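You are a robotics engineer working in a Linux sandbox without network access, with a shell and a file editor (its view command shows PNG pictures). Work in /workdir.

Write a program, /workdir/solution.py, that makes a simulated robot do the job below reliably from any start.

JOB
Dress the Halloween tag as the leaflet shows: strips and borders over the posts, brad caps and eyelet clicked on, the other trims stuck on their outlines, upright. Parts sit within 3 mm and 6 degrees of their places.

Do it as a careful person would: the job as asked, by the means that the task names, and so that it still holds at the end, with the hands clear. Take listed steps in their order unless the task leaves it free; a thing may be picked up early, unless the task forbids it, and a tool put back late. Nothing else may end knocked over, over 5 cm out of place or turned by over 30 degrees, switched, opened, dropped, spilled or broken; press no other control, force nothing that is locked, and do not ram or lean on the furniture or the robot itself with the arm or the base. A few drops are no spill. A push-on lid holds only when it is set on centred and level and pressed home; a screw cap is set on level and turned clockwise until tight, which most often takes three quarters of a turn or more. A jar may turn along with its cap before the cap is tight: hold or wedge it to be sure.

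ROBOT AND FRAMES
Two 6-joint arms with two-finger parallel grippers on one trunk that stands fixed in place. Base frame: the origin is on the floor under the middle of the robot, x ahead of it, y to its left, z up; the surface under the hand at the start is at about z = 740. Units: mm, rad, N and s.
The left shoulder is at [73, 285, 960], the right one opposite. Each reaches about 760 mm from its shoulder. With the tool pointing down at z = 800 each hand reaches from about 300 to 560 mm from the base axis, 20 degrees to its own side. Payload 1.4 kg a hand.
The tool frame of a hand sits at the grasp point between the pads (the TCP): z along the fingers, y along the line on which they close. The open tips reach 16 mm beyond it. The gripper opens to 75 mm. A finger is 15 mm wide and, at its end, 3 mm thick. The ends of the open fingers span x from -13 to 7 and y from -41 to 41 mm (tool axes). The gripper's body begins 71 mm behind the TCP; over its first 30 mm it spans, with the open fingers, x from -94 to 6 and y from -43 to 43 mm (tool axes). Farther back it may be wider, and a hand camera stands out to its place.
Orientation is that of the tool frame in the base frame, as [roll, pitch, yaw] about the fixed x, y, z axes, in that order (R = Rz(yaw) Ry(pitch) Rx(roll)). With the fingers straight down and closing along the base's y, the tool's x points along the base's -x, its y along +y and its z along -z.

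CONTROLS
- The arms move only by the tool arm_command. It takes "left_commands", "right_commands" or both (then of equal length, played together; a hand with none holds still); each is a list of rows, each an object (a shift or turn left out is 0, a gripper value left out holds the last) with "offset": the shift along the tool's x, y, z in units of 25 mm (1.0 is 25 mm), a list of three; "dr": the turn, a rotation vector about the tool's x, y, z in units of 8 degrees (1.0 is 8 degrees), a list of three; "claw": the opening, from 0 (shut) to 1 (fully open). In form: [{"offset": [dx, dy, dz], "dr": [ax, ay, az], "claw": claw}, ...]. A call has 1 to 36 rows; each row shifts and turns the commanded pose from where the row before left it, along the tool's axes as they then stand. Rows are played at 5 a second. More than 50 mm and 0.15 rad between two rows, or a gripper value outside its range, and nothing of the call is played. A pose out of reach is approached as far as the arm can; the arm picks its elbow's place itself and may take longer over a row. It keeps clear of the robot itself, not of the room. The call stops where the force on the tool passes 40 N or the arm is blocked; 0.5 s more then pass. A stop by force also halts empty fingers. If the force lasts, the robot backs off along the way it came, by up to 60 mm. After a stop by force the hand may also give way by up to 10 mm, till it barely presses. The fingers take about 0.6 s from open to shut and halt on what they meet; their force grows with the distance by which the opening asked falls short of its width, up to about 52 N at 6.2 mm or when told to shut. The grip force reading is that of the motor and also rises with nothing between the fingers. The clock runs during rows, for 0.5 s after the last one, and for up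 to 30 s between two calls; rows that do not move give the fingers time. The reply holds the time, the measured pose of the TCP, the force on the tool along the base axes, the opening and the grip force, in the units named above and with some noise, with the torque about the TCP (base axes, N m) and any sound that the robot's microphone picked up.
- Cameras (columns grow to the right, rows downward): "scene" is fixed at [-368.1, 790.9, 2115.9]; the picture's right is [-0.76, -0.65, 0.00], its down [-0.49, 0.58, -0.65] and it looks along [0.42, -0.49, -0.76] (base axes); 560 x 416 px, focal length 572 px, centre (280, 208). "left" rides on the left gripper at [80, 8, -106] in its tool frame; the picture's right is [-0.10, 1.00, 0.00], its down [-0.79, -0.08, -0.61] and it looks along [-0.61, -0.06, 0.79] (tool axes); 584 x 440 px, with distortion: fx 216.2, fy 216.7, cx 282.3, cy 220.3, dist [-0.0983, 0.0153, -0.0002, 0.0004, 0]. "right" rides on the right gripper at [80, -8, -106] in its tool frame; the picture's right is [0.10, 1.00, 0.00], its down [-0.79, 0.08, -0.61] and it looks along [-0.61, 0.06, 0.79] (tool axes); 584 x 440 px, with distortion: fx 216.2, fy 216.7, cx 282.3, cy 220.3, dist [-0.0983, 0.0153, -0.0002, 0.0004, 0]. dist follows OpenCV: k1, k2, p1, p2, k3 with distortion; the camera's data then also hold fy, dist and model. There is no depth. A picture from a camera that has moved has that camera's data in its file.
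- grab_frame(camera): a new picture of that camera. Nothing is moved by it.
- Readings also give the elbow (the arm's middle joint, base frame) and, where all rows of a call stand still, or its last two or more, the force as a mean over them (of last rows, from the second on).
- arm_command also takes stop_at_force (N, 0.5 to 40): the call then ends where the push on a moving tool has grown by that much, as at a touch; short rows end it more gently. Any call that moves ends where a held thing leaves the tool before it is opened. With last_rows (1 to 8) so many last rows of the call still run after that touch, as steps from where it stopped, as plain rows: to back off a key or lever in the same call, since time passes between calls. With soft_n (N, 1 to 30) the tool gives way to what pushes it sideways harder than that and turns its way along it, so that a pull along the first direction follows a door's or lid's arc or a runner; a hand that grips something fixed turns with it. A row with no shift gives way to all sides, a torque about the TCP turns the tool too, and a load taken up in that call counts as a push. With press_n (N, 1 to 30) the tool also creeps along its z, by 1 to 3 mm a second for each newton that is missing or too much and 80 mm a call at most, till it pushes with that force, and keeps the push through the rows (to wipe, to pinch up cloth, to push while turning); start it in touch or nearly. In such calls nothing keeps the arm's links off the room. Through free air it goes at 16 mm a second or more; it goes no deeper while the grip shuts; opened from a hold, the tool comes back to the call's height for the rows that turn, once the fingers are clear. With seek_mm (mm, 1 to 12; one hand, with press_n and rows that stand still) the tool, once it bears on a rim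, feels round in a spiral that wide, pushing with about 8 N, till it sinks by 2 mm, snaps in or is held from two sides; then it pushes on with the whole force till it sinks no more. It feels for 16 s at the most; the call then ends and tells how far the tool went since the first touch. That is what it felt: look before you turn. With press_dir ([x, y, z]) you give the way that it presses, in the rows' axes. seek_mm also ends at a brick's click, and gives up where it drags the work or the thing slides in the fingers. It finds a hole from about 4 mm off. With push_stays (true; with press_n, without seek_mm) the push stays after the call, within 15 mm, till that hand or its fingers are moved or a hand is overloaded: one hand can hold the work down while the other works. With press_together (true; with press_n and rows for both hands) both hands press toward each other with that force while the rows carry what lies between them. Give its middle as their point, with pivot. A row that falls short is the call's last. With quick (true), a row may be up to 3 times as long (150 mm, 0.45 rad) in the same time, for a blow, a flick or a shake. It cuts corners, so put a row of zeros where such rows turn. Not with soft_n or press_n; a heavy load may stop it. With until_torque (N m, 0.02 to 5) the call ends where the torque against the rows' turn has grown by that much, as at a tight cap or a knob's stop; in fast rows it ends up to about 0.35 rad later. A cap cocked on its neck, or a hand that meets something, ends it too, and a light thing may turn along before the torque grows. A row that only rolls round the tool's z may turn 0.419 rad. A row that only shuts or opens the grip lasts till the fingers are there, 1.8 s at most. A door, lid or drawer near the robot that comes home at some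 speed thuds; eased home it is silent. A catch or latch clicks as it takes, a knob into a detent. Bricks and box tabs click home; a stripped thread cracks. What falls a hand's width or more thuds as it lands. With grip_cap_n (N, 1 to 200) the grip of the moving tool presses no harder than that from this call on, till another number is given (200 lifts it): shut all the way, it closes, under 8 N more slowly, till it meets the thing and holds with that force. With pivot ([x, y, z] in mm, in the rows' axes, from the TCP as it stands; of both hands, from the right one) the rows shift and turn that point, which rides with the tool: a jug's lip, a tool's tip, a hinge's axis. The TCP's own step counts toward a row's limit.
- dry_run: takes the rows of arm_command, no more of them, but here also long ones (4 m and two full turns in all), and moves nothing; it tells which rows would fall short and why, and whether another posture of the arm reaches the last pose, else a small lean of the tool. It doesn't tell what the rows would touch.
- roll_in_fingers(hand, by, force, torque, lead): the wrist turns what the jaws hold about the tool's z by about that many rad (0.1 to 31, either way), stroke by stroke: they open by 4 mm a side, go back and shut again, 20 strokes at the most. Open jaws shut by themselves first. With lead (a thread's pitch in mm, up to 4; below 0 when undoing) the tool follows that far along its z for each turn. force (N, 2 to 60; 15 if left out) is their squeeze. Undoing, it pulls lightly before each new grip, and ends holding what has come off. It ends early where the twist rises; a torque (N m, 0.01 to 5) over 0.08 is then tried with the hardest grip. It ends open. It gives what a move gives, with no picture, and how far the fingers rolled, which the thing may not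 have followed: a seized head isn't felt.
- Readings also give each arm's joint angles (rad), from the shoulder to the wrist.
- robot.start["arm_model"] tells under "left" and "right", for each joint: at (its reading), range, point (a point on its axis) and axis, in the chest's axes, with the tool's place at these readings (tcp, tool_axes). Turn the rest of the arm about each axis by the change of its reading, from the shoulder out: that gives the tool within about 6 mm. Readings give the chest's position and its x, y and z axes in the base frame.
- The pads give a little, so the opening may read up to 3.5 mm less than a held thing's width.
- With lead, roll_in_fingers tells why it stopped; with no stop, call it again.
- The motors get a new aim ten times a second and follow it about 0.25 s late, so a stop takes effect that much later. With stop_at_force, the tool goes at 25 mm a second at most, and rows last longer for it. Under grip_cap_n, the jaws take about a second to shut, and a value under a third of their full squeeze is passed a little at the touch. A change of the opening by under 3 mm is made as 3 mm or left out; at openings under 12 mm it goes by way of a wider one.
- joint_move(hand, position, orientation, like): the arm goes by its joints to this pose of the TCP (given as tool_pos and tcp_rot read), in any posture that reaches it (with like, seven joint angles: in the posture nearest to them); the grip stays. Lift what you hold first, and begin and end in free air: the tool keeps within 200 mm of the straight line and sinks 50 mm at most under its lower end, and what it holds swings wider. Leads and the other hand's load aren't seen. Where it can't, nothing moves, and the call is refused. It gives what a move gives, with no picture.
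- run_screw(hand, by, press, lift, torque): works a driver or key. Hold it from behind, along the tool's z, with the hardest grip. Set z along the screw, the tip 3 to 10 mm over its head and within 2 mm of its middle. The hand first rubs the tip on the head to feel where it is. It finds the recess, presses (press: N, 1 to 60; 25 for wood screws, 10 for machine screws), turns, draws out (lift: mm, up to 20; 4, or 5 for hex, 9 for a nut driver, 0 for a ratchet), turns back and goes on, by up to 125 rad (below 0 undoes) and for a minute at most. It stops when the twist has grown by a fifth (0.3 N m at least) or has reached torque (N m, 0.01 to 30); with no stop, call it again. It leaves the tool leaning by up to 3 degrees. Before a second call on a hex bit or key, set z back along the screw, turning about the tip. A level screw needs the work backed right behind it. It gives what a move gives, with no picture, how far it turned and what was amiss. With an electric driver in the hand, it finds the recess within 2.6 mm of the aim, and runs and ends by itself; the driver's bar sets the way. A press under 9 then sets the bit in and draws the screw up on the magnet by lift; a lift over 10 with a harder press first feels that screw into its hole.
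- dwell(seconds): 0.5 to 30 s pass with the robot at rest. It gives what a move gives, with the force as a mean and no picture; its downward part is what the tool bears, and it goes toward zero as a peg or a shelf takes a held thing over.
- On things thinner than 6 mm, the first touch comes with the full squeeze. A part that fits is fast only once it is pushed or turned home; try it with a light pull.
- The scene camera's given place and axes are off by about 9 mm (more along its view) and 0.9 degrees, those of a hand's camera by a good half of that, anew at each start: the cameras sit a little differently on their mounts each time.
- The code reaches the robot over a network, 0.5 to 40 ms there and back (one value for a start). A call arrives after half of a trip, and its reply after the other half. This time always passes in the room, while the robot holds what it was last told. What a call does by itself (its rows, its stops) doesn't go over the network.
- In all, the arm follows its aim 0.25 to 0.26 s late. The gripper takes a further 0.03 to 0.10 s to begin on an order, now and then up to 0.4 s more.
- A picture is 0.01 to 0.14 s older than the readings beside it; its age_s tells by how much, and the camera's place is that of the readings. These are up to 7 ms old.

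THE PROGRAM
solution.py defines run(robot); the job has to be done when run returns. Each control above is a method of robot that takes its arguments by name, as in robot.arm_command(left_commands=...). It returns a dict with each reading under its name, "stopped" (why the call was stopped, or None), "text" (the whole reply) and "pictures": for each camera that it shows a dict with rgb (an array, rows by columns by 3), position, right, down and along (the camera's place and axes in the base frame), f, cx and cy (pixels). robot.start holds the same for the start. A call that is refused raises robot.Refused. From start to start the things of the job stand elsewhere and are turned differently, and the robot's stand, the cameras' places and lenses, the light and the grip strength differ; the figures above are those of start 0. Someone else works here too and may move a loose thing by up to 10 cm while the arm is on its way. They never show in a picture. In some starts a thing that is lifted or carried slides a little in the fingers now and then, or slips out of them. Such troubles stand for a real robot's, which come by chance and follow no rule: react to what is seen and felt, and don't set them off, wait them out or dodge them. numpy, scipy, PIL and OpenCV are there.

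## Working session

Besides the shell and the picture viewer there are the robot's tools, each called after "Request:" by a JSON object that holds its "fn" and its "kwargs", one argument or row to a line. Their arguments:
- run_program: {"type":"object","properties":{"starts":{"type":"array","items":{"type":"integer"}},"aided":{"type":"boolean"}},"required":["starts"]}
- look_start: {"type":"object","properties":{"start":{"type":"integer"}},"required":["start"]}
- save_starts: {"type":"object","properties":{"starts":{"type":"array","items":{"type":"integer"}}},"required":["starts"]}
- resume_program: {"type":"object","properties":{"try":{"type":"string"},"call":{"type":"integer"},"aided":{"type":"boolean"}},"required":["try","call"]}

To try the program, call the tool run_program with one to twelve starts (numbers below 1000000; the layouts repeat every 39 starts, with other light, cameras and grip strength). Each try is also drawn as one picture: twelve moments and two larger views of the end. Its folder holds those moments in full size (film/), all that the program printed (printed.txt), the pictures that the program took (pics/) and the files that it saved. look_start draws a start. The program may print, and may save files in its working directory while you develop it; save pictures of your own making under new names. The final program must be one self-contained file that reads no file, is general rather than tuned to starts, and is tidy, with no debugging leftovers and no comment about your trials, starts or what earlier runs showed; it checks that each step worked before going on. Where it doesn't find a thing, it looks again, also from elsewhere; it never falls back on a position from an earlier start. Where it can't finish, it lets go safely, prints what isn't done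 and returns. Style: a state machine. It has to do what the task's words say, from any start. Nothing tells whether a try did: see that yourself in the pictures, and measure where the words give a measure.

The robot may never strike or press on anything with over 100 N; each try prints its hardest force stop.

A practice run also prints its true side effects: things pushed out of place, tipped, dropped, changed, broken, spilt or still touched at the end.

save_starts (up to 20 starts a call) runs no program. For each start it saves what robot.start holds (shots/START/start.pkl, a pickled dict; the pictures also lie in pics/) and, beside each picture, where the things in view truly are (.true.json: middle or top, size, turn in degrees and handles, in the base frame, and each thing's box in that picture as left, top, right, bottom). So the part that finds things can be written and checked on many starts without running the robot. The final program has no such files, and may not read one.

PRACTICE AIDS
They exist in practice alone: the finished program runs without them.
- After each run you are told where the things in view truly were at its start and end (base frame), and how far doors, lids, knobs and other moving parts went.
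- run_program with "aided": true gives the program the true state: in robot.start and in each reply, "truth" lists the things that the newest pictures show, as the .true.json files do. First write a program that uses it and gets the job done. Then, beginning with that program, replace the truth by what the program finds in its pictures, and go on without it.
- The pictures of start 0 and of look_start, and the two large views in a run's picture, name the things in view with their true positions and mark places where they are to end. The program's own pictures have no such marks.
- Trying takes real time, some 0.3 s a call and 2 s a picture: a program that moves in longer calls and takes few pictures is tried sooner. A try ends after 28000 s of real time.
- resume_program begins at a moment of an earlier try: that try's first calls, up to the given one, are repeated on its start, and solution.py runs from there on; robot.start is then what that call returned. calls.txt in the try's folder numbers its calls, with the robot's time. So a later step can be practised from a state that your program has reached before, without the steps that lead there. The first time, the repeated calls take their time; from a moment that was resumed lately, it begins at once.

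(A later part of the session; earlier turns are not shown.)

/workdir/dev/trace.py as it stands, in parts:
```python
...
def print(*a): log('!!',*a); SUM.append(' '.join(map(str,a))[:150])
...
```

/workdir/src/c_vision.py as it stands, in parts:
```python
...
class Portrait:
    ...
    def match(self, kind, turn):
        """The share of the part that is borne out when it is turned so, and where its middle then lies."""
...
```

Request:
{"fn": "run_program", "kwargs": {
  "starts": [0,1,2,3,5,6,7,20],
  "aided": true
}}

```text
start 0: the program ran to its end; ended at 604 s after 493 calls; force stops 0; side effects: none; picture: runs/031_start0/film.png
truly, at the start (base frame, mm): glitter strip middle [390.0, 90.0, 757.0], turned -90.0 degrees; glitter strip middle [390.0, -120.0, 757.0], turned -90.0 degrees; pumpkin border middle [490.0, 215.0, 757.0], turned -90.0 degrees; bone border middle [425.0, 215.0, 757.0], turned -90.0 degrees; cat picture middle [350.0, 215.0, 759.0], turned -90.0 degrees; poison label middle [485.0, -205.0, 760.0], turned -90.0 degrees; venom label middle [485.0, -285.0, 760.0], turned -90.0 degrees; paper rosette middle [383.0, -196.0, 755.0], turned -39.0 degrees; paper rosette middle [352.0, -312.0, 755.0], turned -60.0 degrees; paper rosette middle [395.0, -284.0, 755.0], turned -72.0 degrees; chipboard bat middle [266.0, 215.0, 760.0], turned -90.0 degrees; brad cap middle [284.0, -222.0, 754.0], turned 178.0 degrees; brad cap middle [287.0, -164.0, 754.0], turned 36.0 degrees; brad cap middle [333.0, -174.0, 754.0], turned 35.0 degrees; brad cap middle [313.0, -414.0, 746.0], turned 134.0 degrees; tufted eyelet middle [256.0, -314.0, 757.0], turned -168.0 degrees
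truly, at the end (base frame, mm): glitter strip middle [377.0, 34.0, 754.0], turned -90.0 degrees; glitter strip middle [377.0, -65.0, 754.0], turned -90.0 degrees; pumpkin border middle [290.0, -15.0, 757.0], turned -90.0 degrees; bone border middle [466.0, -16.0, 757.0], turned -90.0 degrees; cat picture middle [424.0, -15.0, 755.0], turned -90.0 degrees; venom label middle [485.0, -285.0, 760.0], turned -90.0 degrees; paper rosette middle [383.0, -196.0, 755.0], turned -39.0 degrees; paper rosette middle [352.0, -312.0, 755.0], turned -60.0 degrees; paper rosette middle [395.0, -284.0, 755.0], turned -72.0 degrees; chipboard bat middle [439.0, -25.0, 761.0], turned -90.0 degrees; brad cap middle [289.0, 34.0, 765.0], turned -137.0 degrees; brad cap middle [466.0, -65.0, 765.0], turned 97.0 degrees; brad cap middle [465.0, 35.0, 765.0], turned 65.0 degrees; brad cap middle [290.0, -66.0, 765.0], turned -166.0 degrees; tufted eyelet middle [257.0, -316.0, 757.0], turned -85.0 degrees; cotton napkin middle [604.0, -488.0, 763.0], its own corners [[610.0, -498.0, 741.0], [564.0, -584.0, 741.0], [629.0, -513.0, 741.0], [651.0, -366.0, 741.0]], 21% lying open
Setback in carry: the poison label sits badly in the fingers
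Setback in carry: the poison label sits badly in the fingers
p, rest)
    ~~~~~~~~~~~^^^^^^^^^^^^^^^^^^^^^^^^^^^^^^^^^^^^^^^^^^^^^^^^^^^^^^^^^^^^
  File "solution.py", line 950, in follow
    self.play([*aims, *[aims[-1]] * rest], gap)
    ~~~~~~~~~^^^^^^^^^^^^^^^^^^^^^^^^^^^^^^^^^^
  File "solution.py", line 930, in play
    self.note(self.robot.arm_command(**{self.side + "_commands": rows[k:k + 36]}, **options))
              ~~~~~~~~~~~~~~~~~~~~~~^^^^^^^^^^^^^^^^^^^^^^^^^^^^^^^^^^^^^^^^^^^^^^^^^^^^^^^^
  File "solution.py", line 2033, in call
    if time.time()-T0>LIMIT: raise TimeoutError
                             ^^^^^^^^^^^^^^^^^^
TimeoutError

calls 493 sim 604 real 2108 cpu 20 tries [1, 1, 1, 1, 1, 1, 1, 1, 1, 1, 3, 1, 0, 0, 0, 0]

start 1: the program ran to its end; ended at 911 s after 762 calls; force stops 0; side effects: none; picture: runs/031_start1/film.png
truly, at the start (base frame, mm): glitter strip middle [490.0, 90.0, 757.0], turned -90.0 degrees; glitter strip middle [490.0, -120.0, 757.0], turned -90.0 degrees; pumpkin border middle [590.0, 215.0, 757.0], turned -90.0 degrees; bone border middle [525.0, 215.0, 757.0], turned -90.0 degrees; cat picture middle [450.0, 215.0, 759.0], turned -90.0 degrees; poison label middle [585.0, -205.0, 760.0], turned -90.0 degrees; venom label middle [585.0, -285.0, 760.0], turned -90.0 degrees; paper rosette middle [461.0, -214.0, 755.0], turned -107.0 degrees; paper rosette middle [510.0, -245.0, 763.0], turned -90.0 degrees; paper rosette middle [469.0, -293.0, 755.0], turned -46.0 degrees; chipboard bat middle [366.0, 215.0, 760.0], turned -90.0 degrees; brad cap middle [398.0, -302.0, 754.0], turned -24.0 degrees; brad cap middle [403.0, -247.0, 754.0], turned -5.0 degrees; brad cap middle [352.0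, -143.0, 754.0], turned -141.0 degrees; brad cap middle [287.0, -314.0, 746.0], turned -93.0 degrees; tufted eyelet middle [339.0, -43.0, 757.0], turned -45.0 degrees
truly, at the end (base frame, mm): glitter strip middle [478.0, 34.0, 754.0], turned -90.0 degrees; glitter strip middle [478.0, -66.0, 754.0], turned -90.0 degrees; pumpkin border middle [565.0, 214.0, 749.0], turned -90.0 degrees; bone border middle [566.0, -15.0, 757.0], turned 90.0 degrees; cat picture middle [522.0, -16.0, 755.0], turned -90.0 degrees; poison label middle [585.0, -205.0, 760.0], turned -90.0 degrees; venom label middle [585.0, -285.0, 760.0], turned -90.0 degrees; paper rosette middle [461.0, -214.0, 755.0], turned -107.0 degrees; paper rosette middle [510.0, -245.0, 763.0], turned -90.0 degrees; paper rosette middle [469.0, -293.0, 755.0], turned -46.0 degrees; chipboard bat middle [367.0, 215.0, 760.0], turned -90.0 degrees; brad cap middle [390.0, 34.0, 765.0], turned 68.0 degrees; brad cap middle [566.0, 34.0, 765.0], turned 8.0 degrees; brad cap middle [566.0, -66.0, 765.0], turned -137.0 degrees; brad cap middle [390.0, -66.0, 765.0], turned -63.0 degrees; tufted eyelet middle [338.0, -44.0, 757.0], turned -128.0 degrees
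Setback in seat: the bone border does not go over its posts
Setback in seat: the pumpkin border does not go over its posts
Setback in grip: stopped in row 1 (left hand): the held thing left the tool; the commanded pose is now the measured one
The pumpkin border is not where it was.
The pumpkin border is not where it was.
No pumpkin border is in sight; looking again.
DEV skip pumpkin border
line 974, in steer
    self.follow([self.q + step])
    ~~~~~~~~~~~^^^^^^^^^^^^^^^^^
  File "solution.py", line 950, in follow
    self.play([*aims, *[aims[-1]] * rest], gap)
    ~~~~~~~~~^^^^^^^^^^^^^^^^^^^^^^^^^^^^^^^^^^
  File "solution.py", line 930, in play
    self.note(self.robot.arm_command(**{self.side + "_commands": rows[k:k + 36]}, **options))
              ~~~~~~~~~~~~~~~~~~~~~~^^^^^^^^^^^^^^^^^^^^^^^^^^^^^^^^^^^^^^^^^^^^^^^^^^^^^^^^
  File "solution.py", line 2033, in call
    if time.time()-T0>LIMIT: raise TimeoutError
                             ^^^^^^^^^^^^^^^^^^
TimeoutError

calls 762 sim 911 real 2103 cpu 48 tries [1, 1, 3, 1, 1, 1, 1, 1, 1, 0, 0, 0, 0, 0, 0]

start 2: the program ran to its end; ended at 912 s after 785 calls; force stops 0; side effects: none; picture: runs/031_start2/film.png
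truly, at the start (base frame, mm): glitter strip middle [490.0, 190.0, 757.0], turned -90.0 degrees; glitter strip middle [490.0, -20.0, 757.0], turned -90.0 degrees; pumpkin border middle [590.0, 315.0, 757.0], turned -90.0 degrees; bone border middle [525.0, 315.0, 757.0], turned -90.0 degrees; cat picture middle [450.0, 315.0, 759.0], turned -90.0 degrees; poison label middle [585.0, -105.0, 760.0], turned -90.0 degrees; venom label middle [585.0, -185.0, 760.0], turned -90.0 degrees; paper rosette middle [452.0, -98.0, 755.0], turned 87.0 degrees; paper rosette middle [516.0, -198.0, 763.0], turned -167.0 degrees; paper rosette middle [464.0, -166.0, 755.0], turned 69.0 degrees; chipboard bat middle [366.0, 315.0, 760.0], turned -90.0 degrees; brad cap middle [282.0, 155.0, 746.0], turned -19.0 degrees; brad cap middle [389.0, -58.0, 754.0], turned -45.0 degrees; brad cap middle [291.0, 67.0, 746.0], turned 45.0 degrees; brad cap middle [645.0, -286.0, 746.0], turned -41.0 degrees; tufted eyelet middle [460.0, -282.0, 749.0], turned -87.0 degrees
truly, at the end (base frame, mm): glitter strip middle [478.0, 134.0, 754.0], turned -90.0 degrees; glitter strip middle [478.0, 34.0, 754.0], turned -90.0 degrees; pumpkin border middle [390.0, 84.0, 757.0], turned -90.0 degrees; bone border middle [566.0, 84.0, 757.0], turned -90.0 degrees; cat picture middle [450.0, 315.0, 759.0], turned -90.0 degrees; poison label middle [585.0, -105.0, 760.0], turned -90.0 degrees; venom label middle [585.0, -185.0, 760.0], turned -90.0 degrees; paper rosette middle [452.0, -98.0, 755.0], turned 87.0 degrees; paper rosette middle [516.0, -198.0, 763.0], turned -167.0 degrees; paper rosette middle [464.0, -166.0, 755.0], turned 69.0 degrees; chipboard bat middle [366.0, 315.0, 760.0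], turned -90.0 degrees; brad cap middle [282.0, 155.0, 746.0], turned -19.0 degrees; brad cap middle [566.0, 134.0, 765.0], turned -1.0 degrees; brad cap middle [554.0, 1.0, 754.0], turned 57.0 degrees; brad cap middle [645.0, -286.0, 746.0], turned -41.0 degrees; tufted eyelet middle [460.0, -282.0, 749.0], turned -87.0 degrees
Setback in seat: the pumpkin border does not go over its posts
Setback in seat: the pumpkin border does not go over its posts
The brad cap is not where it was.
The brad cap is not where it was.
The brad cap is not where it was.
The brad cap is not where it was.
The brad cap is not where it was.
The brad cap is not where it was.
Setback in click: the brad cap does not click
Setback in carry: the left hand has no way there
Setback in carry: the left hand has no way there
Setback in carry: the left hand has no way there
Setback in carry: the left hand has no way there
Setback in carry: the left hand has no way there
calls 785 sim 912 real 1677 cpu 70 tries [1, 1, 1, 3, 1, 8, 0, 0, 0, 0, 0, 0, 0, 0, 0, 0]

start 3: the program ran to its end; ended at 1065 s after 732 calls; force stops 0; side effects: none; picture: runs/031_start3/film.png
truly, at the start (base frame, mm): glitter strip middle [540.0, 240.0, 757.0], turned -90.0 degrees; glitter strip middle [540.0, 30.0, 757.0], turned -90.0 degrees; pumpkin border middle [640.0, 365.0, 757.0], turned -90.0 degrees; bone border middle [575.0, 365.0, 757.0], turned -90.0 degrees; cat picture middle [500.0, 365.0, 759.0], turned -90.0 degrees; poison label middle [635.0, -55.0, 760.0], turned -90.0 degrees; venom label middle [635.0, -135.0, 760.0], turned -90.0 degrees; paper rosette middle [520.0, -65.0, 755.0], turned -158.0 degrees; paper rosette middle [579.0, -96.0, 757.0], turned 47.0 degrees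; paper rosette middle [517.0, -144.0, 755.0], turned 57.0 degrees; chipboard bat middle [416.0, 365.0, 760.0], turned -90.0 degrees; brad cap middle [501.0, -259.0, 746.0], turned 69.0 degrees; brad cap middle [372.0, -86.0, 754.0], turned -112.0 degrees; brad cap middle [420.0, -292.0, 746.0], turned -156.0 degrees; brad cap middle [345.0, -172.0, 746.0], turned -175.0 degrees; tufted eyelet middle [370.0, 32.0, 757.0], turned -3.0 degrees
truly, at the end (base frame, mm): glitter strip middle [527.0, 185.0, 754.0], turned -90.0 degrees; glitter strip middle [527.0, 85.0, 754.0], turned -90.0 degrees; pumpkin border middle [440.0, 135.0, 757.0], turned -90.0 degrees; bone border middle [615.0, 136.0, 757.0], turned -90.0 degrees; cat picture middle [570.0, 135.0, 755.0], turned -89.0 degrees; poison label middle [635.0, -55.0, 760.0], turned -90.0 degrees; venom label middle [635.0, -135.0, 760.0], turned -90.0 degrees; paper rosette middle [520.0, -65.0, 755.0], turned -158.0 degrees; paper rosette middle [579.0, -96.0, 757.0], turned 47.0 degrees; paper rosette middle [517.0, -144.0, 755.0], turned 56.0 degrees; chipboard bat middle [416.0, 365.0, 760.0], turned -90.0 degrees; brad cap middle [500.0, -259.0, 746.0], turned 69.0 degrees; brad cap middle [615.0, 186.0, 765.0], turned -67.0 degrees; brad cap middle [403.0, -8.0, 754.0], turned -155.0 degrees; brad cap middle [345.0, -172.0, 746.0], turned -175.0 degrees; tufted eyelet middle [370.0, 34.0, 757.0], turned 79.0 degrees
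No pumpkin border is in reach; looking again.
The brad cap is not where it was.
The brad cap is not where it was.
The brad cap is not where it was.
The brad cap is not where it was.
The brad cap is not where it was.
The brad cap is not where it was.
The brad cap is not where it was.
The brad cap is not where it was.
The brad cap is not where it was.
DEV skip brad cap
The brad cap is not where it was.
The brad cap is not where it was.
The brad cap is not where it was.
calls 732 sim 1065 real 2223 cpu 58 tries [1, 1, 1, 8, 1, 2, 0, 0, 0, 0, 0, 0, 0]

start 5: the program ran to its end; ended at 557 s after 452 calls; force stops 0; side effects: none; picture: runs/031_start5/film.png
truly, at the start (base frame, mm): glitter strip middle [490.0, 190.0, 757.0], turned -90.0 degrees; glitter strip middle [490.0, -20.0, 757.0], turned -90.0 degrees; pumpkin border middle [590.0, 315.0, 757.0], turned -90.0 degrees; bone border middle [525.0, 315.0, 757.0], turned -90.0 degrees; cat picture middle [450.0, 315.0, 759.0], turned -90.0 degrees; poison label middle [585.0, -105.0, 760.0], turned -90.0 degrees; venom label middle [585.0, -185.0, 760.0], turned -90.0 degrees; paper rosette middle [510.0, -85.0, 763.0], turned -90.0 degrees; paper rosette middle [510.0, -145.0, 763.0], turned -90.0 degrees; paper rosette middle [462.0, -211.0, 755.0], turned 135.0 degrees; chipboard bat middle [366.0, 315.0, 760.0], turned -90.0 degrees; brad cap middle [393.0, -278.0, 746.0], turned 72.0 degrees; brad cap middle [361.0, 169.0, 754.0], turned -82.0 degrees; brad cap middle [323.0, -64.0, 754.0], turned -21.0 degrees; brad cap middle [289.0, -112.0, 746.0], turned -100.0 degrees; tufted eyelet middle [378.0, -85.0, 757.0], turned -112.0 degrees
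truly, at the end (base frame, mm): glitter strip middle [477.0, 135.0, 754.0], turned -90.0 degrees; glitter strip middle [477.0, 35.0, 754.0], turned -90.0 degrees; pumpkin border middle [390.0, 85.0, 757.0], turned -90.0 degrees; bone border middle [565.0, 85.0, 757.0], turned -90.0 degrees; cat picture middle [521.0, 86.0, 755.0], turned -90.0 degrees; poison label middle [585.0, -105.0, 760.0], turned -90.0 degrees; venom label middle [585.0, -185.0, 760.0], turned -90.0 degrees; paper rosette middle [510.0, -85.0, 763.0], turned -90.0 degrees; paper rosette middle [510.0, -145.0, 763.0], turned -90.0 degrees; paper rosette middle [462.0, -211.0, 755.0], turned 135.0 degrees; chipboard bat middle [536.0, 78.0, 761.0], turned -90.0 degrees; brad cap middle [390.0, 35.0, 765.0], turned -169.0 degrees; brad cap middle [565.0, 135.0, 765.0], turned -66.0 degrees; brad cap middle [566.0, 35.0, 765.0], turned 4.0 degrees; brad cap middle [389.0, 135.0, 765.0], turned -113.0 degrees; tufted eyelet middle [380.0, -86.0, 757.0], turned -29.0 degrees
p, rest)
    ~~~~~~~~~~~^^^^^^^^^^^^^^^^^^^^^^^^^^^^^^^^^^^^^^^^^^^^^^^^^^^^^^^^^^^^
  File "solution.py", line 950, in follow
    self.play([*aims, *[aims[-1]] * rest], gap)
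    ~~~~~~~~~^^^^^^^^^^^^^^^^^^^^^^^^^^^^^^^^^^
  File "solution.py", line 930, in play
    self.note(self.robot.arm_command(**{self.side + "_commands": rows[k:k + 36]}, **options))
              ~~~~~~~~~~~~~~~~~~~~~~^^^^^^^^^^^^^^^^^^^^^^^^^^^^^^^^^^^^^^^^^^^^^^^^^^^^^^^^
  File "solution.py", line 2033, in call
    if time.time()-T0>LIMIT: raise TimeoutError
                             ^^^^^^^^^^^^^^^^^^
TimeoutError

calls 452 sim 557 real 2117 cpu 17 tries [1, 1, 1, 1, 1, 1, 1, 1, 1, 1, 0, 0, 0, 0, 0, 0]

start 6: the program ran to its end; ended at 512 s after 408 calls; force stops 0; side effects: tg poison is still touched; picture: runs/031_start6/film.png
truly, at the start (base frame, mm): glitter strip middle [440.0, 140.0, 757.0], turned -90.0 degrees; glitter strip middle [440.0, -70.0, 757.0], turned -90.0 degrees; pumpkin border middle [540.0, 265.0, 757.0], turned -90.0 degrees; bone border middle [475.0, 265.0, 757.0], turned -90.0 degrees; cat picture middle [400.0, 265.0, 759.0], turned -90.0 degrees; poison label middle [535.0, -155.0, 760.0], turned -90.0 degrees; venom label middle [535.0, -235.0, 760.0], turned -90.0 degrees; paper rosette middle [416.0, -146.0, 755.0], turned 29.0 degrees; paper rosette middle [460.0, -195.0, 763.0], turned -90.0 degrees; paper rosette middle [460.0, -255.0, 763.0], turned -90.0 degrees; chipboard bat middle [316.0, 265.0, 760.0], turned -90.0 degrees; brad cap middle [380.0, -411.0, 746.0], turned 30.0 degrees; brad cap middle [506.0, -350.0, 746.0], turned -165.0 degrees; brad cap middle [339.0, -338.0, 746.0], turned -137.0 degrees; brad cap middle [232.0, -156.0, 746.0], turned 135.0 degrees; tufted eyelet middle [292.0, -362.0, 749.0], turned 169.0 degrees
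truly, at the end (base frame, mm): glitter strip middle [427.0, 85.0, 754.0], turned -90.0 degrees; glitter strip middle [427.0, -15.0, 754.0], turned -90.0 degrees; pumpkin border middle [340.0, 35.0, 757.0], turned -90.0 degrees; bone border middle [516.0, 35.0, 757.0], turned -90.0 degrees; cat picture middle [474.0, 35.0, 755.0], turned -90.0 degrees; poison label middle [420.0, 53.0, 781.0], turned -90.0 degrees; venom label middle [535.0, -235.0, 760.0], turned -90.0 degrees; paper rosette middle [416.0, -146.0, 755.0], turned 29.0 degrees; paper rosette middle [460.0, -195.0, 763.0], turned -90.0 degrees; chipboard bat middle [489.0, 25.0, 761.0], turned -90.0 degrees; brad cap middle [340.0, -15.0, 765.0], turned 90.0 degrees; brad cap middle [516.0, -15.0, 765.0], turned -134.0 degrees; brad cap middle [340.0, 85.0, 765.0], turned 14.0 degrees; brad cap middle [516.0, 85.0, 765.0], turned -180.0 degrees; jumbo tag middle [440.0, 35.0, 756.0], turned -90.0 degrees; tag project board middle [425.0, 35.0, 748.0], turned -90.0 degrees
 in g
    r=f(s,*a,**k); after(s,r,*a,**k); return r
  File "solution.py", line 1725, in see_hold
    view = self.look(learn)
  File "solution.py", line 2046, in g
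    r=f(s,*a,**k); after(s,r,*a,**k); return r
  File "solution.py", line 1709, in look
    view = self.arm.snap()
  File "solution.py", line 863, in snap
    picture = self.robot.grab_frame(camera=self.side)["pictures"][self.side]
              ~~~~~~~~~~~~~~~~~~~~~^^^^^^^^^^^^^^^^^^
  File "solution.py", line 2033, in call
    if time.time()-T0>LIMIT: raise TimeoutError
                             ^^^^^^^^^^^^^^^^^^
TimeoutError

calls 408 sim 512 real 2179 cpu 17 tries [1, 1, 1, 1, 1, 1, 1, 1, 1, 1, 1, 0, 0, 0, 0, 0]

start 7: the program ran to its end; ended at 646 s after 495 calls; force stops 0; side effects: none; picture: runs/031_start7/film.png
truly, at the start (base frame, mm): glitter strip middle [490.0, 90.0, 757.0], turned -90.0 degrees; glitter strip middle [490.0, -120.0, 757.0], turned -90.0 degrees; pumpkin border middle [590.0, 215.0, 757.0], turned -90.0 degrees; bone border middle [525.0, 215.0, 757.0], turned -90.0 degrees; cat picture middle [450.0, 215.0, 759.0], turned -90.0 degrees; poison label middle [585.0, -205.0, 760.0], turned -90.0 degrees; venom label middle [585.0, -285.0, 760.0], turned -90.0 degrees; paper rosette middle [519.0, -159.0, 755.0], turned -84.0 degrees; paper rosette middle [452.0, -284.0, 755.0], turned -41.0 degrees; paper rosette middle [526.0, -261.0, 757.0], turned -12.0 degrees; chipboard bat middle [366.0, 215.0, 760.0], turned -90.0 degrees; brad cap middle [622.0, -293.0, 754.0], turned 163.0 degrees; brad cap middle [445.0, -178.0, 754.0], turned 37.0 degrees; brad cap middle [560.0, -368.0, 746.0], turned -157.0 degrees; brad cap middle [628.0, -367.0, 746.0], turned 141.0 degrees; tufted eyelet middle [335.0, -70.0, 757.0], turned 52.0 degrees
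truly, at the end (base frame, mm): glitter strip middle [477.0, 35.0, 754.0], turned -90.0 degrees; glitter strip middle [478.0, -66.0, 754.0], turned -90.0 degrees; pumpkin border middle [390.0, -16.0, 757.0], turned -90.0 degrees; bone border middle [566.0, -15.0, 757.0], turned -90.0 degrees; cat picture middle [519.0, -15.0, 755.0], turned -90.0 degrees; venom label middle [585.0, -285.0, 760.0], turned -90.0 degrees; paper rosette middle [519.0, -159.0, 755.0], turned -84.0 degrees; paper rosette middle [452.0, -284.0, 755.0], turned -41.0 degrees; paper rosette middle [526.0, -261.0, 757.0], turned -12.0 degrees; chipboard bat middle [366.0, 215.0, 760.0], turned -90.0 degrees; brad cap middle [566.0, -65.0, 765.0], turned -168.0 degrees; brad cap middle [566.0, 35.0, 765.0], turned 51.0 degrees; brad cap middle [390.0, 34.0, 765.0], turned -153.0 degrees; brad cap middle [390.0, -66.0, 765.0], turned 171.0 degrees; tufted eyelet middle [317.0, -161.0, 757.0], turned 10.0 degrees; jumbo tag middle [490.0, -16.0, 756.0], turned -90.0 degrees
The brad cap is not where it was.
The cat picture is not right; taking it again.
line 974, in steer
    self.follow([self.q + step])
    ~~~~~~~~~~~^^^^^^^^^^^^^^^^^
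  File "solution.py", line 950, in follow
    self.play([*aims, *[aims[-1]] * rest], gap)
    ~~~~~~~~~^^^^^^^^^^^^^^^^^^^^^^^^^^^^^^^^^^
  File "solution.py", line 930, in play
    self.note(self.robot.arm_command(**{self.side + "_commands": rows[k:k + 36]}, **options))
              ~~~~~~~~~~~~~~~~~~~~~~^^^^^^^^^^^^^^^^^^^^^^^^^^^^^^^^^^^^^^^^^^^^^^^^^^^^^^^^
  File "solution.py", line 2033, in call
    if time.time()-T0>LIMIT: raise TimeoutError
                             ^^^^^^^^^^^^^^^^^^
TimeoutError

calls 495 sim 646 real 2109 cpu 25 tries [1, 1, 1, 1, 1, 1, 6, 1, 3, 0, 0, 0, 0, 0, 0, 0]

start 20: the program ran to its end; ended at 654 s after 536 calls; force stops 0; side effects: none; picture: runs/031_start20/film.png
truly, at the start (base frame, mm): glitter strip middle [540.0, 240.0, 757.0], turned -90.0 degrees; glitter strip middle [540.0, 30.0, 757.0], turned -90.0 degrees; pumpkin border middle [640.0, 365.0, 757.0], turned -90.0 degrees; bone border middle [575.0, 365.0, 757.0], turned -90.0 degrees; cat picture middle [500.0, 365.0, 759.0], turned -90.0 degrees; poison label middle [635.0, -55.0, 760.0], turned -90.0 degrees; venom label middle [635.0, -135.0, 760.0], turned -90.0 degrees; paper rosette middle [517.0, -78.0, 755.0], turned -81.0 degrees; paper rosette middle [503.0, -158.0, 755.0], turned 146.0 degrees; paper rosette middle [559.0, -112.0, 758.0], turned -180.0 degrees; chipboard bat middle [416.0, 365.0, 760.0], turned -90.0 degrees; brad cap middle [376.0, 244.0, 754.0], turned -51.0 degrees; brad cap middle [438.0, -180.0, 754.0], turned -74.0 degrees; brad cap middle [372.0, -81.0, 754.0], turned -84.0 degrees; brad cap middle [459.0, -106.0, 754.0], turned 171.0 degrees; tufted eyelet middle [357.0, 11.0, 755.0], turned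 155.0 degrees
truly, at the end (base frame, mm): glitter strip middle [527.0, 186.0, 754.0], turned -90.0 degrees; glitter strip middle [527.0, 86.0, 754.0], turned -90.0 degrees; bone border middle [616.0, 136.0, 757.0], turned -90.0 degrees; cat picture middle [572.0, 135.0, 755.0], turned -91.0 degrees; poison label middle [636.0, -57.0, 759.0], turned -90.0 degrees; venom label middle [635.0, -135.0, 760.0], turned -90.0 degrees; paper rosette middle [559.0, -113.0, 758.0], turned -180.0 degrees; chipboard bat middle [589.0, 126.0, 761.0], turned -90.0 degrees; brad cap middle [616.0, 186.0, 765.0], turned -51.0 degrees; brad cap middle [616.0, 86.0, 765.0], turned 136.0 degrees; tufted eyelet middle [356.0, 10.0, 755.0], turned 166.0 degrees; jumbo tag middle [540.0, 136.0, 756.0], turned -90.0 degrees; tag project board middle [525.0, 135.0, 748.0], turned -90.0 degrees; tag leaflet middle [800.0, 135.0, 873.0], turned -90.0 degrees; cotton napkin middle [754.0, -338.0, 763.0], its own corners [[760.0, -347.0, 741.0], [714.0, -434.0, 741.0], [779.0, -363.0, 741.0], [801.0, -216.0, 741.0]], 21% lying open
Setback in carry: the cat picture sits badly in the fingers
Setback in grip: the fingers have not closed on the poison label
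Setback in grip: the fingers have not closed on the poison label
line 974, in steer
    self.follow([self.q + step])
    ~~~~~~~~~~~^^^^^^^^^^^^^^^^^
  File "solution.py", line 950, in follow
    self.play([*aims, *[aims[-1]] * rest], gap)
    ~~~~~~~~~^^^^^^^^^^^^^^^^^^^^^^^^^^^^^^^^^^
  File "solution.py", line 930, in play
    self.note(self.robot.arm_command(**{self.side + "_commands": rows[k:k + 36]}, **options))
              ~~~~~~~~~~~~~~~~~~~~~~^^^^^^^^^^^^^^^^^^^^^^^^^^^^^^^^^^^^^^^^^^^^^^^^^^^^^^^^
  File "solution.py", line 2033, in call
    if time.time()-T0>LIMIT: raise TimeoutError
                             ^^^^^^^^^^^^^^^^^^
TimeoutError

calls 536 sim 654 real 2101 cpu 24 tries [1, 1, 1, 1, 1, 1, 1, 1, 2, 1, 3, 0, 0, 0, 0, 0]
```

```bash
cd /workdir; cat > tools/tl.py <<'EOF'
import sys,re,glob
# timeline: one line for each part attempt
for d in sorted(glob.glob('/workdir/runs/'+sys.argv[1]+'*')):
    out=[]; last=None
    for l in open(d+'/trace.txt'):
        m=re.match(r'\[(\d+) t(\d+) r(\d+) c(\d+)\] APPROACH (\w+)',l)
        if m and m.group(5)!=last: out.append('%s t%s r%s'%(m.group(5)[:4],m.group(2),m.group(3))); last=m.group(5)
    print(d[-11:],' | '.join(out))
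EOF
python tools/tl.py 031; grep -c SLOW runs/031*/trace.txt; grep -E "^\[" runs/031_start5/trace.txt | sed -n 20,80p | cut -c1-60 | paste - - - | column -t -s$'\t'
```

```text
/031_start0 stri t49 r68 | bone t118 r198 | pump t151 r254 | brad t191 r320 | cat t372 r643 | bat t418 r813 | pois t463 r1632 | veno t598 r1961
/031_start1 stri t47 r65 | bone t138 r208 | pump t374 r704 | brad t676 r1239 | cat t842 r1502 | bat t903 r1773
/031_start2 stri t72 r96 | bone t162 r239 | pump t208 r311 | brad t550 r1023
031_start20 stri t54 r73 | bone t135 r198 | pump t180 r273 | brad t247 r397 | cat t448 r798 | bat t531 r1029 | pois t598 r2048
/031_start3 stri t120 r161 | bone t205 r294 | pump t262 r398 | brad t373 r558 | cat t1007 r1404
/031_start5 stri t47 r63 | bone t145 r230 | pump t192 r301 | brad t240 r375 | cat t422 r711 | bat t485 r1018
/031_start6 stri t52 r73 | bone t129 r192 | pump t183 r287 | brad t232 r378 | cat t409 r676 | bat t452 r854 | pois t487 r1610
/031_start7 stri t70 r100 | bone t153 r235 | pump t197 r317 | brad t254 r425 | cat t562 r930
runs/031_start0/trace.txt:0
runs/031_start1/trace.txt:4
runs/031_start2/trace.txt:0
runs/031_start20/trace.txt:0
runs/031_start3/trace.txt:3
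runs/031_start5/trace.txt:0
runs/031_start6/trace.txt:0
runs/031_start7/trace.txt:1bash: column: command not found
```

```bash
cd /workdir; grep SLOW runs/031*/trace.txt; awk '/APPROACH cat/{f=1} f' runs/031_start0/trace.txt | cut -c1-150 | head -130
```

```text
runs/031_start1/trace.txt:   SLOW call 755 67 s for 1.7
runs/031_start1/trace.txt:   SLOW call 756 72 s for 1.8
runs/031_start1/trace.txt:   SLOW call 759 207 s for 5.9
runs/031_start1/trace.txt:   SLOW call 762 43 s for 0.9
runs/031_start3/trace.txt:   SLOW call 726 87 s for 1.7
runs/031_start3/trace.txt:   SLOW call 729 273 s for 6.0
runs/031_start3/trace.txt:   SLOW call 732 290 s for 6.8
runs/031_start7/trace.txt:   SLOW call 480 135 s for 4.5
[303 t372 r643 c13] APPROACH cat picture left at [-40.  230.   19.3] -90/0/0 gap 68 cost 5.4 to GLUE [33.  0.  0.]
   look #308 l tag=None tool [-39.3 231.8  40.3] -90/0/0
     confirm True cat picture [-39.2 231.3   2.9] lean 0 yaw 0 TRUE-est [-0.8 -1.3  0.6] yaw -90 tilt 0
[308 t382 r657 c14] GRIP 
     steer 1: [2.3 1.6] -> [1.2 0.8]
     steer 3: [1.8 2.2] -> [0.4 0.5]
   look #315 l tag=None tool [-38.7 232.   18.8] -90/0/0
     fit cat picture 0.93/0.87/191 moved [ 0.  -0.5  0.3] -> [-39.1 230.9   3.2] lean 0.1 yaw 0.1
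     steer 0: [1.3 0.5] -> [1.3 0.5]
   look #319 l tag=None tool [-40.3 232.5  39.3] -90/0/0
     fit cat picture 0.92/0.87/177 moved [ 0.  -0.2  0.1] -> [-40.3 231.2  23.5] lean 0.2 yaw 0.1
     hold True [-1.3  0.  15.8] anchors [ -7.7 231.3  23.6 -40.3 263.9  23.5] gap 53.5 TRUE-est [-0.7 -0.2  0. ] yaw -90 tilt 0
[319 t395 r677 c14] CARRY 
   look #322 l tag=0.87/256 d[-0.1 -0.1  0. ] tool [34.6  3.6 37.1] -90/0/0
     fit cat picture 0.90/0.87/172 moved [-0.  0.  0.] -> [34.6  2.3 21.3] lean 0.2 yaw -0.1
     hold True [-1.3 -0.  15.8] anchors [67.2  2.2 21.4 34.6 34.9 21.2] gap 53.5 TRUE-est [-0.6 -0.3  0.2] yaw -90 tilt 0
[322 t402 r687 c14] LAY goal [33.  0.  0.] -90/0/0 open 57
     steer 0: [0.9 0.5] -> [0.9 0.5]
   look #324 l tag=0.88/237 d[0.  0.3 0.1] tool [34.   3.6 18.4] -90/0/0
     fit cat picture 0.92/0.87/177 moved [-0. -0. -0.] -> [34.   2.2  2.5] lean 0.4 yaw 0.0
     hold True [-1.4 -0.  15.8] anchors [66.6  2.3  2.7 34.  34.9  2.4] gap 53.5 TRUE-est [ 0.  -0.3 -0. ] yaw -90 tilt 0
     steer 6: [2.5 0.5] -> [0.6 1.7]
   look #332 l tag=0.89/243 d[-0.1 -0.2  0.1] tool [33.3  2.8 15.7] -90/0/0
     fit cat picture 0.92/0.86/176 moved [-0. -0. -0.] -> [33.   1.2  0. ] lean 0.2 yaw -0.0
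     hold True [-1.4 -0.  15.8] anchors [65.7  1.2  0.  33.  33.9  0.1] gap 53.5 TRUE-est [-0.  -0.2  0.5] yaw -90 tilt 0
[333 t413 r712 c14] RELEASE 
[337 t418 r807 c14] CHECK 
   look #338 l tag=0.88/259 d[-1.4 -1.1 -0.7] tool [31.8  4.  39.2] -90/-1/-1
     fit cat picture 0.93/0.86/191 moved [1.2 0.5 0.1] -> [34.2  0.5  0.1] lean 0.2 yaw -0.1
     fault cat picture 0.43 TRUE-est [-0.2 -0.5 -0.6] yaw -90 tilt 0
[338 t418 r813 c14] CHOOSE 
[338 t418 r813 c14] APPROACH bat left at [-124.   230.    20.6] -90/8/0 gap 26 cost 3.1 to GLUE [ 48.7 -10.    5. ]
   look #341 l tag=0.81/47 d[ 0.  -0.1 -0.3] tool [-123.1  232.2   40.9] -90/8/0
     confirm True bat [-123.4  230.6    3. ] lean 0 yaw -1 TRUE-est [-0.6 -0.6  0.5] yaw -90 tilt 0
[341 t426 r957 c15] GRIP 
     steer 4: [2.1 2.1] -> [0.8 0.3]
     steer 4: [1.4 2.3] -> [1.4 0.7]
   look #352 l tag=None tool [-123.1  232.5   19.8] -90/8/-1
     fit bat 0.58/0.55/42 moved [0.1 0.  0.1] -> [-123.3  230.6    3.1] lean 1.3 yaw -0.5
     steer 1: [2.  0.9] -> [0.7 0.4]
   look #357 l tag=0.81/48 d[-0.2  0.3 -0.1] tool [-122.9  232.3   41. ] -91/8/0
     fit bat 0.67/0.64/35 moved [-0.1 -0.8  0.1] -> [-123.1  232.2   23.9] lean 1.3 yaw -0.9
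     fit bat 0.67/0.63/35 moved [-0.1 -0.9  0.1] -> [-123.1  232.1   23.8] lean 1.6 yaw -0.9
     hold True [ 2.3 -0.1 17. ] anchors [-110.8  232.    23.8 -122.9  244.4   23.6] gap 11.4 TRUE-est [-0.9 -1.2 -0.4] yaw -91 tilt 1
[357 t443 r1353 c15] CARRY 
   look #360 l tag=0.89/286 d[-0.5  0.1  0.1] tool [48.1 -9.1 43. ] -90/7/-1
     fit bat 0.60/0.59/31 moved [-0.1  0.1 -0.1] -> [47.7 -8.9 25.8] lean 0.4 yaw 0.1
     fit bat 0.62/0.61/32 moved [-0.   0.5  0.3] -> [47.8 -8.6 26.1] lean 0.9 yaw 0.1
     hold True [ 2.3 -0.2 17.1] anchors [60.  -8.9 25.7 47.7  3.3 25.7] gap 11.4 TRUE-est [ 0.3 -1.1 -0.3] yaw -90 tilt 1
[360 t450 r1510 c15] LAY goal [ 48.7 -10.    5. ] -90/7/0 open 19
     steer 0: [0.6 0.4] -> [0.6 0.4]
   look #362 l tag=0.88/286 d[-0.3 -0.1  0.1] tool [49.5 -9.8 24. ] -90/7/0
     fit bat 0.67/0.64/35 moved [ 0.1 -0.  -0. ] -> [49.3 -9.6  6.8] lean 0.3 yaw -0.0
     fit bat 0.67/0.64/35 moved [ 0.1 -0.6 -0.7] -> [ 49.3 -10.2   6.1] lean 0.6 yaw -0.0
     hold True [ 2.3 -0.1 17.1] anchors [61.6 -9.6  6.8 49.3  2.6  6.7] gap 11.4 TRUE-est [-0.3 -0.4 -0.3] yaw -90 tilt 1
     steer 1: [0.7 0.5] -> [0.6 0.9]
   look #365 l tag=0.88/285 d[0.  0.1 0.2] tool [49.3 -9.4 22.3] -90/7/0
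     fit bat 0.63/0.60/33 moved [ 0. -0.  0.] -> [49.1 -9.1  5.2] lean 0.1 yaw -0.1
     fit bat 0.63/0.60/33 moved [ 0.  -0.3 -0.4] -> [49.1 -9.4  4.9] lean 0.9 yaw 0.2
     hold True [ 2.3 -0.1 17.1] anchors [61.3 -9.1  5.2 49.1  3.1  5.2] gap 11.4 TRUE-est [-0.1 -0.9 -0.7] yaw -90 tilt 1
[366 t458 r1623 c16] RELEASE 
[370 t463 r1630 c16] CHECK 
   look #371 l tag=0.88/301 d[-1.8 -0.7 -1.3] tool [45.8 -5.6 46.3] -90/6/-1
     fit bat 0.84/0.83/56 moved [ 0.5  0.3 -0. ] -> [49.2 -9.7  5. ] lean 2.2 yaw -0.4
     fault bat 0.38 TRUE-est [-0.2 -0.5 -0.5] yaw -90 tilt 0
[371 t463 r1632 c16] CHOOSE 
[371 t463 r1632 c16] APPROACH poison label right at [  95.  -190.    19.9] 90/0/0 gap 44 cost 3.3 to GLUE [-20.   20.5   0. ]
   look #376 r tag=None tool [  94.  -191.6   40.7] 90/0/0
     confirm True poison label [  95.7 -190.     3. ] lean 0 yaw 0 TRUE-est [-0.7 -0.   0.5] yaw -90 tilt 0
[376 t476 r1645 c16] GRIP 
     steer 1: [4.4 1.6] -> [1.7 1.5]
     steer 4: [1.9 0.1] -> [2.9 2.8]
   look #384 r tag=None tool [  94.4 -190.7   17.3] 90/0/0
     fit poison label 1.00/1.00/79 moved [ 0.2 -0.2 -0. ] -> [  96.  -190.2    3. ] lean 0.7 yaw -0.2
     steer 4: [1.6 2.6] -> [1.9 2.9]
   look #392 r tag=None tool [  94.  -190.6   38.1] 90/0/0
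     fit poison label 1.00/1.00/70 moved [-0.1 -1.2 -0.3] -> [  94.  -190.8   23.6] lean 1.5 yaw 0.1
     hold True [ 0.2  0.1 14.5] anchors [ 109.6 -190.8   23.3   93.9 -175.2   23.2] gap 29.4 TRUE-est [-0.  -0.3 -0.1] yaw -90 tilt 1
[392 t493 r1667 c17] CARRY 
!! Setback in carry: the poison label sits badly in the fingers
[392 t493 r1667 c17] RECOVER 
   look #394 r tag=None tool [  93.5 -191.    44. ] 90/0/0
     fit poison label 1.00/1.00/70 moved [-0.1  0.3 -0.5] -> [  93.4 -190.9   29. ] lean 1.8 yaw 0.3
     hold True [-0.1  0.2 15. ] anchors [ 109.  -190.8   28.6   93.3 -175.3   28.6] gap 29.4 TRUE-est [-0.5 -0.2  0.5] yaw -90 tilt 1
[394 t494 r1670 c17] CARRY 
   look #397 r tag=None tool [  95.1 -189.5   39. ] 90/1/-2
     fit poison label 1.00/1.00/70 moved [ 0.  0. -0.] -> [  95.4 -189.    24. ] lean 0.4 yaw 0.1
     hold True [-0.2  0.2 15. ] anchors [ 111.1 -189.    24.1   95.4 -173.4   24.1] gap 29.4 TRUE-est [-0.4  1.   0.5] yaw -90 tilt 1
[397 t497 r1674 c17] LAY goal [  95.  -190.     3.3] 90/1/-2 open 37
[399 t500 r1678 c17] RELEASE 
   look #404 r tag=None tool [  85.3 -194.    43.1] 90/1/-1
[404 t506 r1689 c17] CHOOSE ora(-7,-181,0) eye(-123,-296,92) pur(-38,-298,0) gre(5,-269,0)
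[404 t506 r1689 c17] APPROACH poison label right at [  95.  -190.    20.2] 90/0/0 gap 44 cost 3.7 to GLUE [-20.   20.5   0. ]
   look #407 r tag=None tool [  93.1 -190.1   41.9] 90/0/0
     confirm True poison label [  92.  -189.9    3.3] lean 0 yaw -1 TRUE-est [-1.   0.9 -0.8] yaw -91 tilt 0
[407 t508 r1693 c18] GRIP 
     steer 4: [2.3 2.1] -> [2.9 3.1]
     steer 4: [3.  0.2] -> [3.9 2.9]
   look #418 r tag=None tool [  89.6 -190.7   17.7] 89/0/0
     fit poison label 1.00/1.00/79 moved [ 0.2  0.1 -0. ] -> [  92.2 -189.8    3.3] lean 0.8 yaw -1.5
     steer 4: [2.7 2.5] -> [3.1 3.3]
   look #426 r tag=None tool [  89.3 -190.7   36.8] 89/0/0
     fit poison label 1.00/1.00/71 moved [-0.1 -1.  -0.4] -> [  89.2 -190.7   22.6] lean 1.5 yaw -1.9
     hold True [-0.1  0.1 14.2] anchors [ 104.9 -191.2   22.3   89.7 -175.    22.2] gap 29.4 TRUE-est [-0.3  1.6 -1.1] yaw -92 tilt 1
[426 t529 r1718 c18] CARRY 
!! Setback in carry: the poison label sits badly in the fingers
[426 t529 r1718 c18] RECOVER 
   look #428 r tag=None tool [  88.5 -190.6   42.5] 89/0/0
     fit poison label 1.00/1.00/70 moved [-0.1  0.6 -0.8] -> [  88.4 -190.    27.4] lean 1.6 yaw -1.8
     hold True [-0.7  0.2 15.1] anchors [ 104.  -190.5   27.2   88.9 -174.4   27.1] gap 29.4 TRUE-est [-0.5 -0.1  0.1] yaw -92 tilt 1
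[428 t530 r1722 c18] CARRY 
   look #431 r tag=0.86/247 d[-0.1  0.5  0.3] tool [  18.3 -101.3   34.3] 45/1/-1
     fit poison label 1.00/1.00/71 moved [0.1 0.1 0. ] -> [  19.1 -100.6   19.2] lean 0.6 yaw -45.1
     hold True [-0.8  0.2 15.1] anchors [  30.1 -111.7   19.1   30.2  -89.6   19.3] gap 29.4 TRUE-est [-0.1 -0.4  0.3] yaw -135 tilt 0
[431 t535 r1729 c18] LAY goal [  20.  -100.    -4.7] 45/1/-2 open 37
[433 t538 r1735 c18] RELEASE 
   look #438 r tag=0.86/267 d[-0.6  0.5 -0.6] tool [  15.8 -105.    41.6] 45/1/-2
[438 t544 r1746 c18] CHOOSE ora(-6,-180,0) eye(-123,-296,92) pur(-38,-298,0) gre(5,-269,0)
[438 t544 r1746 c18] APPROACH poison label right at [  20.  -100.    12.2] 45/0/0 gap 44 cost 3.5 to GLUE [-20.   20.5   0. ]
   look #441 r tag=0.84/246 d[-0.1  0.8  0.5] tool [ 19.1 -98.4  35.1] 45/0/0
     confirm True poison label [  19.3 -101.2   -4.7] lean 0 yaw -45 TRUE-est [-0.3  0.2 -0.8] yaw -135 tilt 0
[441 t547 r1751 c19] GRIP 
     steer 0: [2.  0.1] -> [2.  0.1]
     steer 4: [1.4 0.3] -> [2.  1.9]
   look #448 r tag=0.86/211 d[-0.4  0.5 -0.3] tool [  18.6 -101.9   10.7] 44/0/0
     fit poison label 1.00/1.00/79 moved [ 0.1 -0.1 -0.1] -> [  19.4 -101.3   -4.8] lean 0.1 yaw -45.3
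     steer 4: [1.  1.5] -> [2.9 2.2]
   look #456 r tag=0.87/250 d[ 0.1  0.2 -0.3] tool [  18.4 -102.    31.1] 45/0/0
     fit poison label 1.00/1.00/70 moved [-1.2 -1.1 -0.4] -> [  19.1 -101.3   16.1] lean 1.2 yaw -45.4
     hold True [-1.1  0.  15.1] anchors [  30.1 -112.4   16.    30.2  -90.3   15.8] gap 29.4 TRUE-est [-0.2 -0.7 -0.6] yaw -135 tilt 1
```

```bash
cd /workdir; for s in 7 5 3; do echo == $s; awk '/APPROACH cat/{f=1} f' runs/031_start$s/trace.txt | grep -E "^\[|hold|fault|confirm|SLOW|!!" | grep -v CHOOSE | sed -E 's/anchors \[[^]]*\]//' | cut -c1-130 | awk '/LAY/{f=1} f' | head -34; done
```

```text
== 7
[456 t593 r969 c23] LAY goal [33.  0.  0.] -90/33/0 open 57
     hold True [ 7.3  0.4 16.9]  gap 53.3 TRUE-est [-0.4 -1.2  0.1] yaw -90 tilt 0
     hold True [ 7.2  0.4 17. ]  gap 53.3 TRUE-est [-0.1 -0.8 -0.4] yaw -90 tilt 0
[471 t609 r995 c23] RELEASE 
[475 t614 r1121 c23] CHECK 
     fault cat picture 0.81 TRUE-est [-1.6 -0.5 -0.4] yaw -90 tilt 0
!! The cat picture is not right; taking it again.
[478 t618 r1242 c23] APPROACH cat picture left at [30.2  3.5 17.7] -90/34/1 gap 60 cost 11.5 to GLUE [33.  0.  0.]
   SLOW call 480 135 s for 4.5
     confirm True cat picture [29.9  0.8  0.1] lean 0 yaw 0 TRUE-est [-0.9 -0.8 -0.6] yaw -90 tilt 0
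[481 t622 r1396 c24] APPROACH cat picture right at [29.8 -0.5 18. ] 90/28/0 gap 60 cost 10.2 to GLUE [33.  0.  0.]
     confirm True cat picture [30.   0.2  0.1] lean 0 yaw -0 TRUE-est [-1.  -0.2 -0.6] yaw -90 tilt 0
[486 t636 r1821 c25] GRIP 
== 5
[362 t457 r755 c14] LAY goal [33.  0.  0.] 90/1/0 open 57
     hold True [-0.1 -0.2 16.5]  gap 53.4 TRUE-est [-0.4 -0.6  0.4] yaw -90 tilt 0
     hold True [-0.1 -0.1 16.5]  gap 53.4 TRUE-est [-0.4 -0.4  0.2] yaw -90 tilt 0
[377 t473 r780 c14] RELEASE 
[381 t479 r881 c15] CHECK 
     fault cat picture 0.69 TRUE-est [-0.5 -0.5 -0.6] yaw -90 tilt 0
     fault cat picture 0.71 TRUE-est [-0.7 -0.7 -0.5] yaw -90 tilt 0
[385 t485 r1018 c15] APPROACH bat left at [-123.5  230.    21.2] 0/16/0 gap 49 cost 3.5 to GLUE [ 48.7 -10.    5. ]
     confirm True bat [-123.1  231.4    3.1] lean 0 yaw -0 TRUE-est [-0.9 -1.4  0.4] yaw -90 tilt 0
[388 t490 r1135 c15] GRIP 
     hold True [ 5.3 -0.2 17.7]  gap 34.3 TRUE-est [-0.9 -1.5 -0.2] yaw -90 tilt 0
[403 t506 r1559 c16] CARRY 
     hold True [ 5.3 -0.2 17.6]  gap 34.3 TRUE-est [-1.2 -0.3  0.2] yaw -90 tilt 4
[406 t512 r1700 c16] LAY goal [ 48.7 -10.    5. ] 0/20/0 open 42
     hold True [ 5.4 -0.2 17.6]  gap 34.3 TRUE-est [-1.4 -0.2  0.5] yaw -89 tilt 4
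     hold True [ 5.2 -0.2 17.4]  gap 34.3 TRUE-est [-1.6  0.1 -0.3] yaw -89 tilt 4
     hold True [ 5.2 -0.2 17.3]  gap 34.3 TRUE-est [-1.4 -0.  -0.4] yaw -89 tilt 3
     hold True [ 5.1 -0.2 17.2]  gap 34.3 TRUE-est [-1.5 -0.3 -0.6] yaw -90 tilt 4
     hold True [ 5.2 -0.2 17.2]  gap 34.3 TRUE-est [-1.1  0.2  0.2] yaw -89 tilt 4
     hold True [ 5.3 -0.2 17.2]  gap 34.3 TRUE-est [-1.3  0.2 -0.7] yaw -89 tilt 4
[449 t554 r2056 c17] RELEASE 
== 3
[711 t1035 r1439 c56] LAY goal [33.  0.  0.] 90/-8/0 open 57
     hold True [-3.5 -0.4 15. ]  gap 53.6 TRUE-est [-1.2 -0.1  0.2] yaw -90 tilt 0
     hold True [-3.5 -0.4 14.9]  gap 53.6 TRUE-est [-0.8  0.3  1. ] yaw -90 tilt 0
[722 t1047 r1465 c57] RELEASE 
   SLOW call 726 87 s for 1.7
[726 t1052 r1598 c57] CHECK 
     fault cat picture 0.86 TRUE-est [-0.5  0.4 -0.5] yaw -89 tilt 0
   SLOW call 729 273 s for 6.0
     fault cat picture 0.92 TRUE-est [-0.3  0.4 -0.5] yaw -89 tilt 0
!! The cat picture is not right; taking it again.
[730 t1058 r1903 c57] APPROACH cat picture left at [30.4 24.6 17.3] 91/-8/1 gap 60 cost 10.8 to GLUE [33.  0.  0.]
   SLOW call 732 290 s for 6.8
    if not self.bench.confirm(self.look(), item) or item.kind is not self.place.kind:
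```

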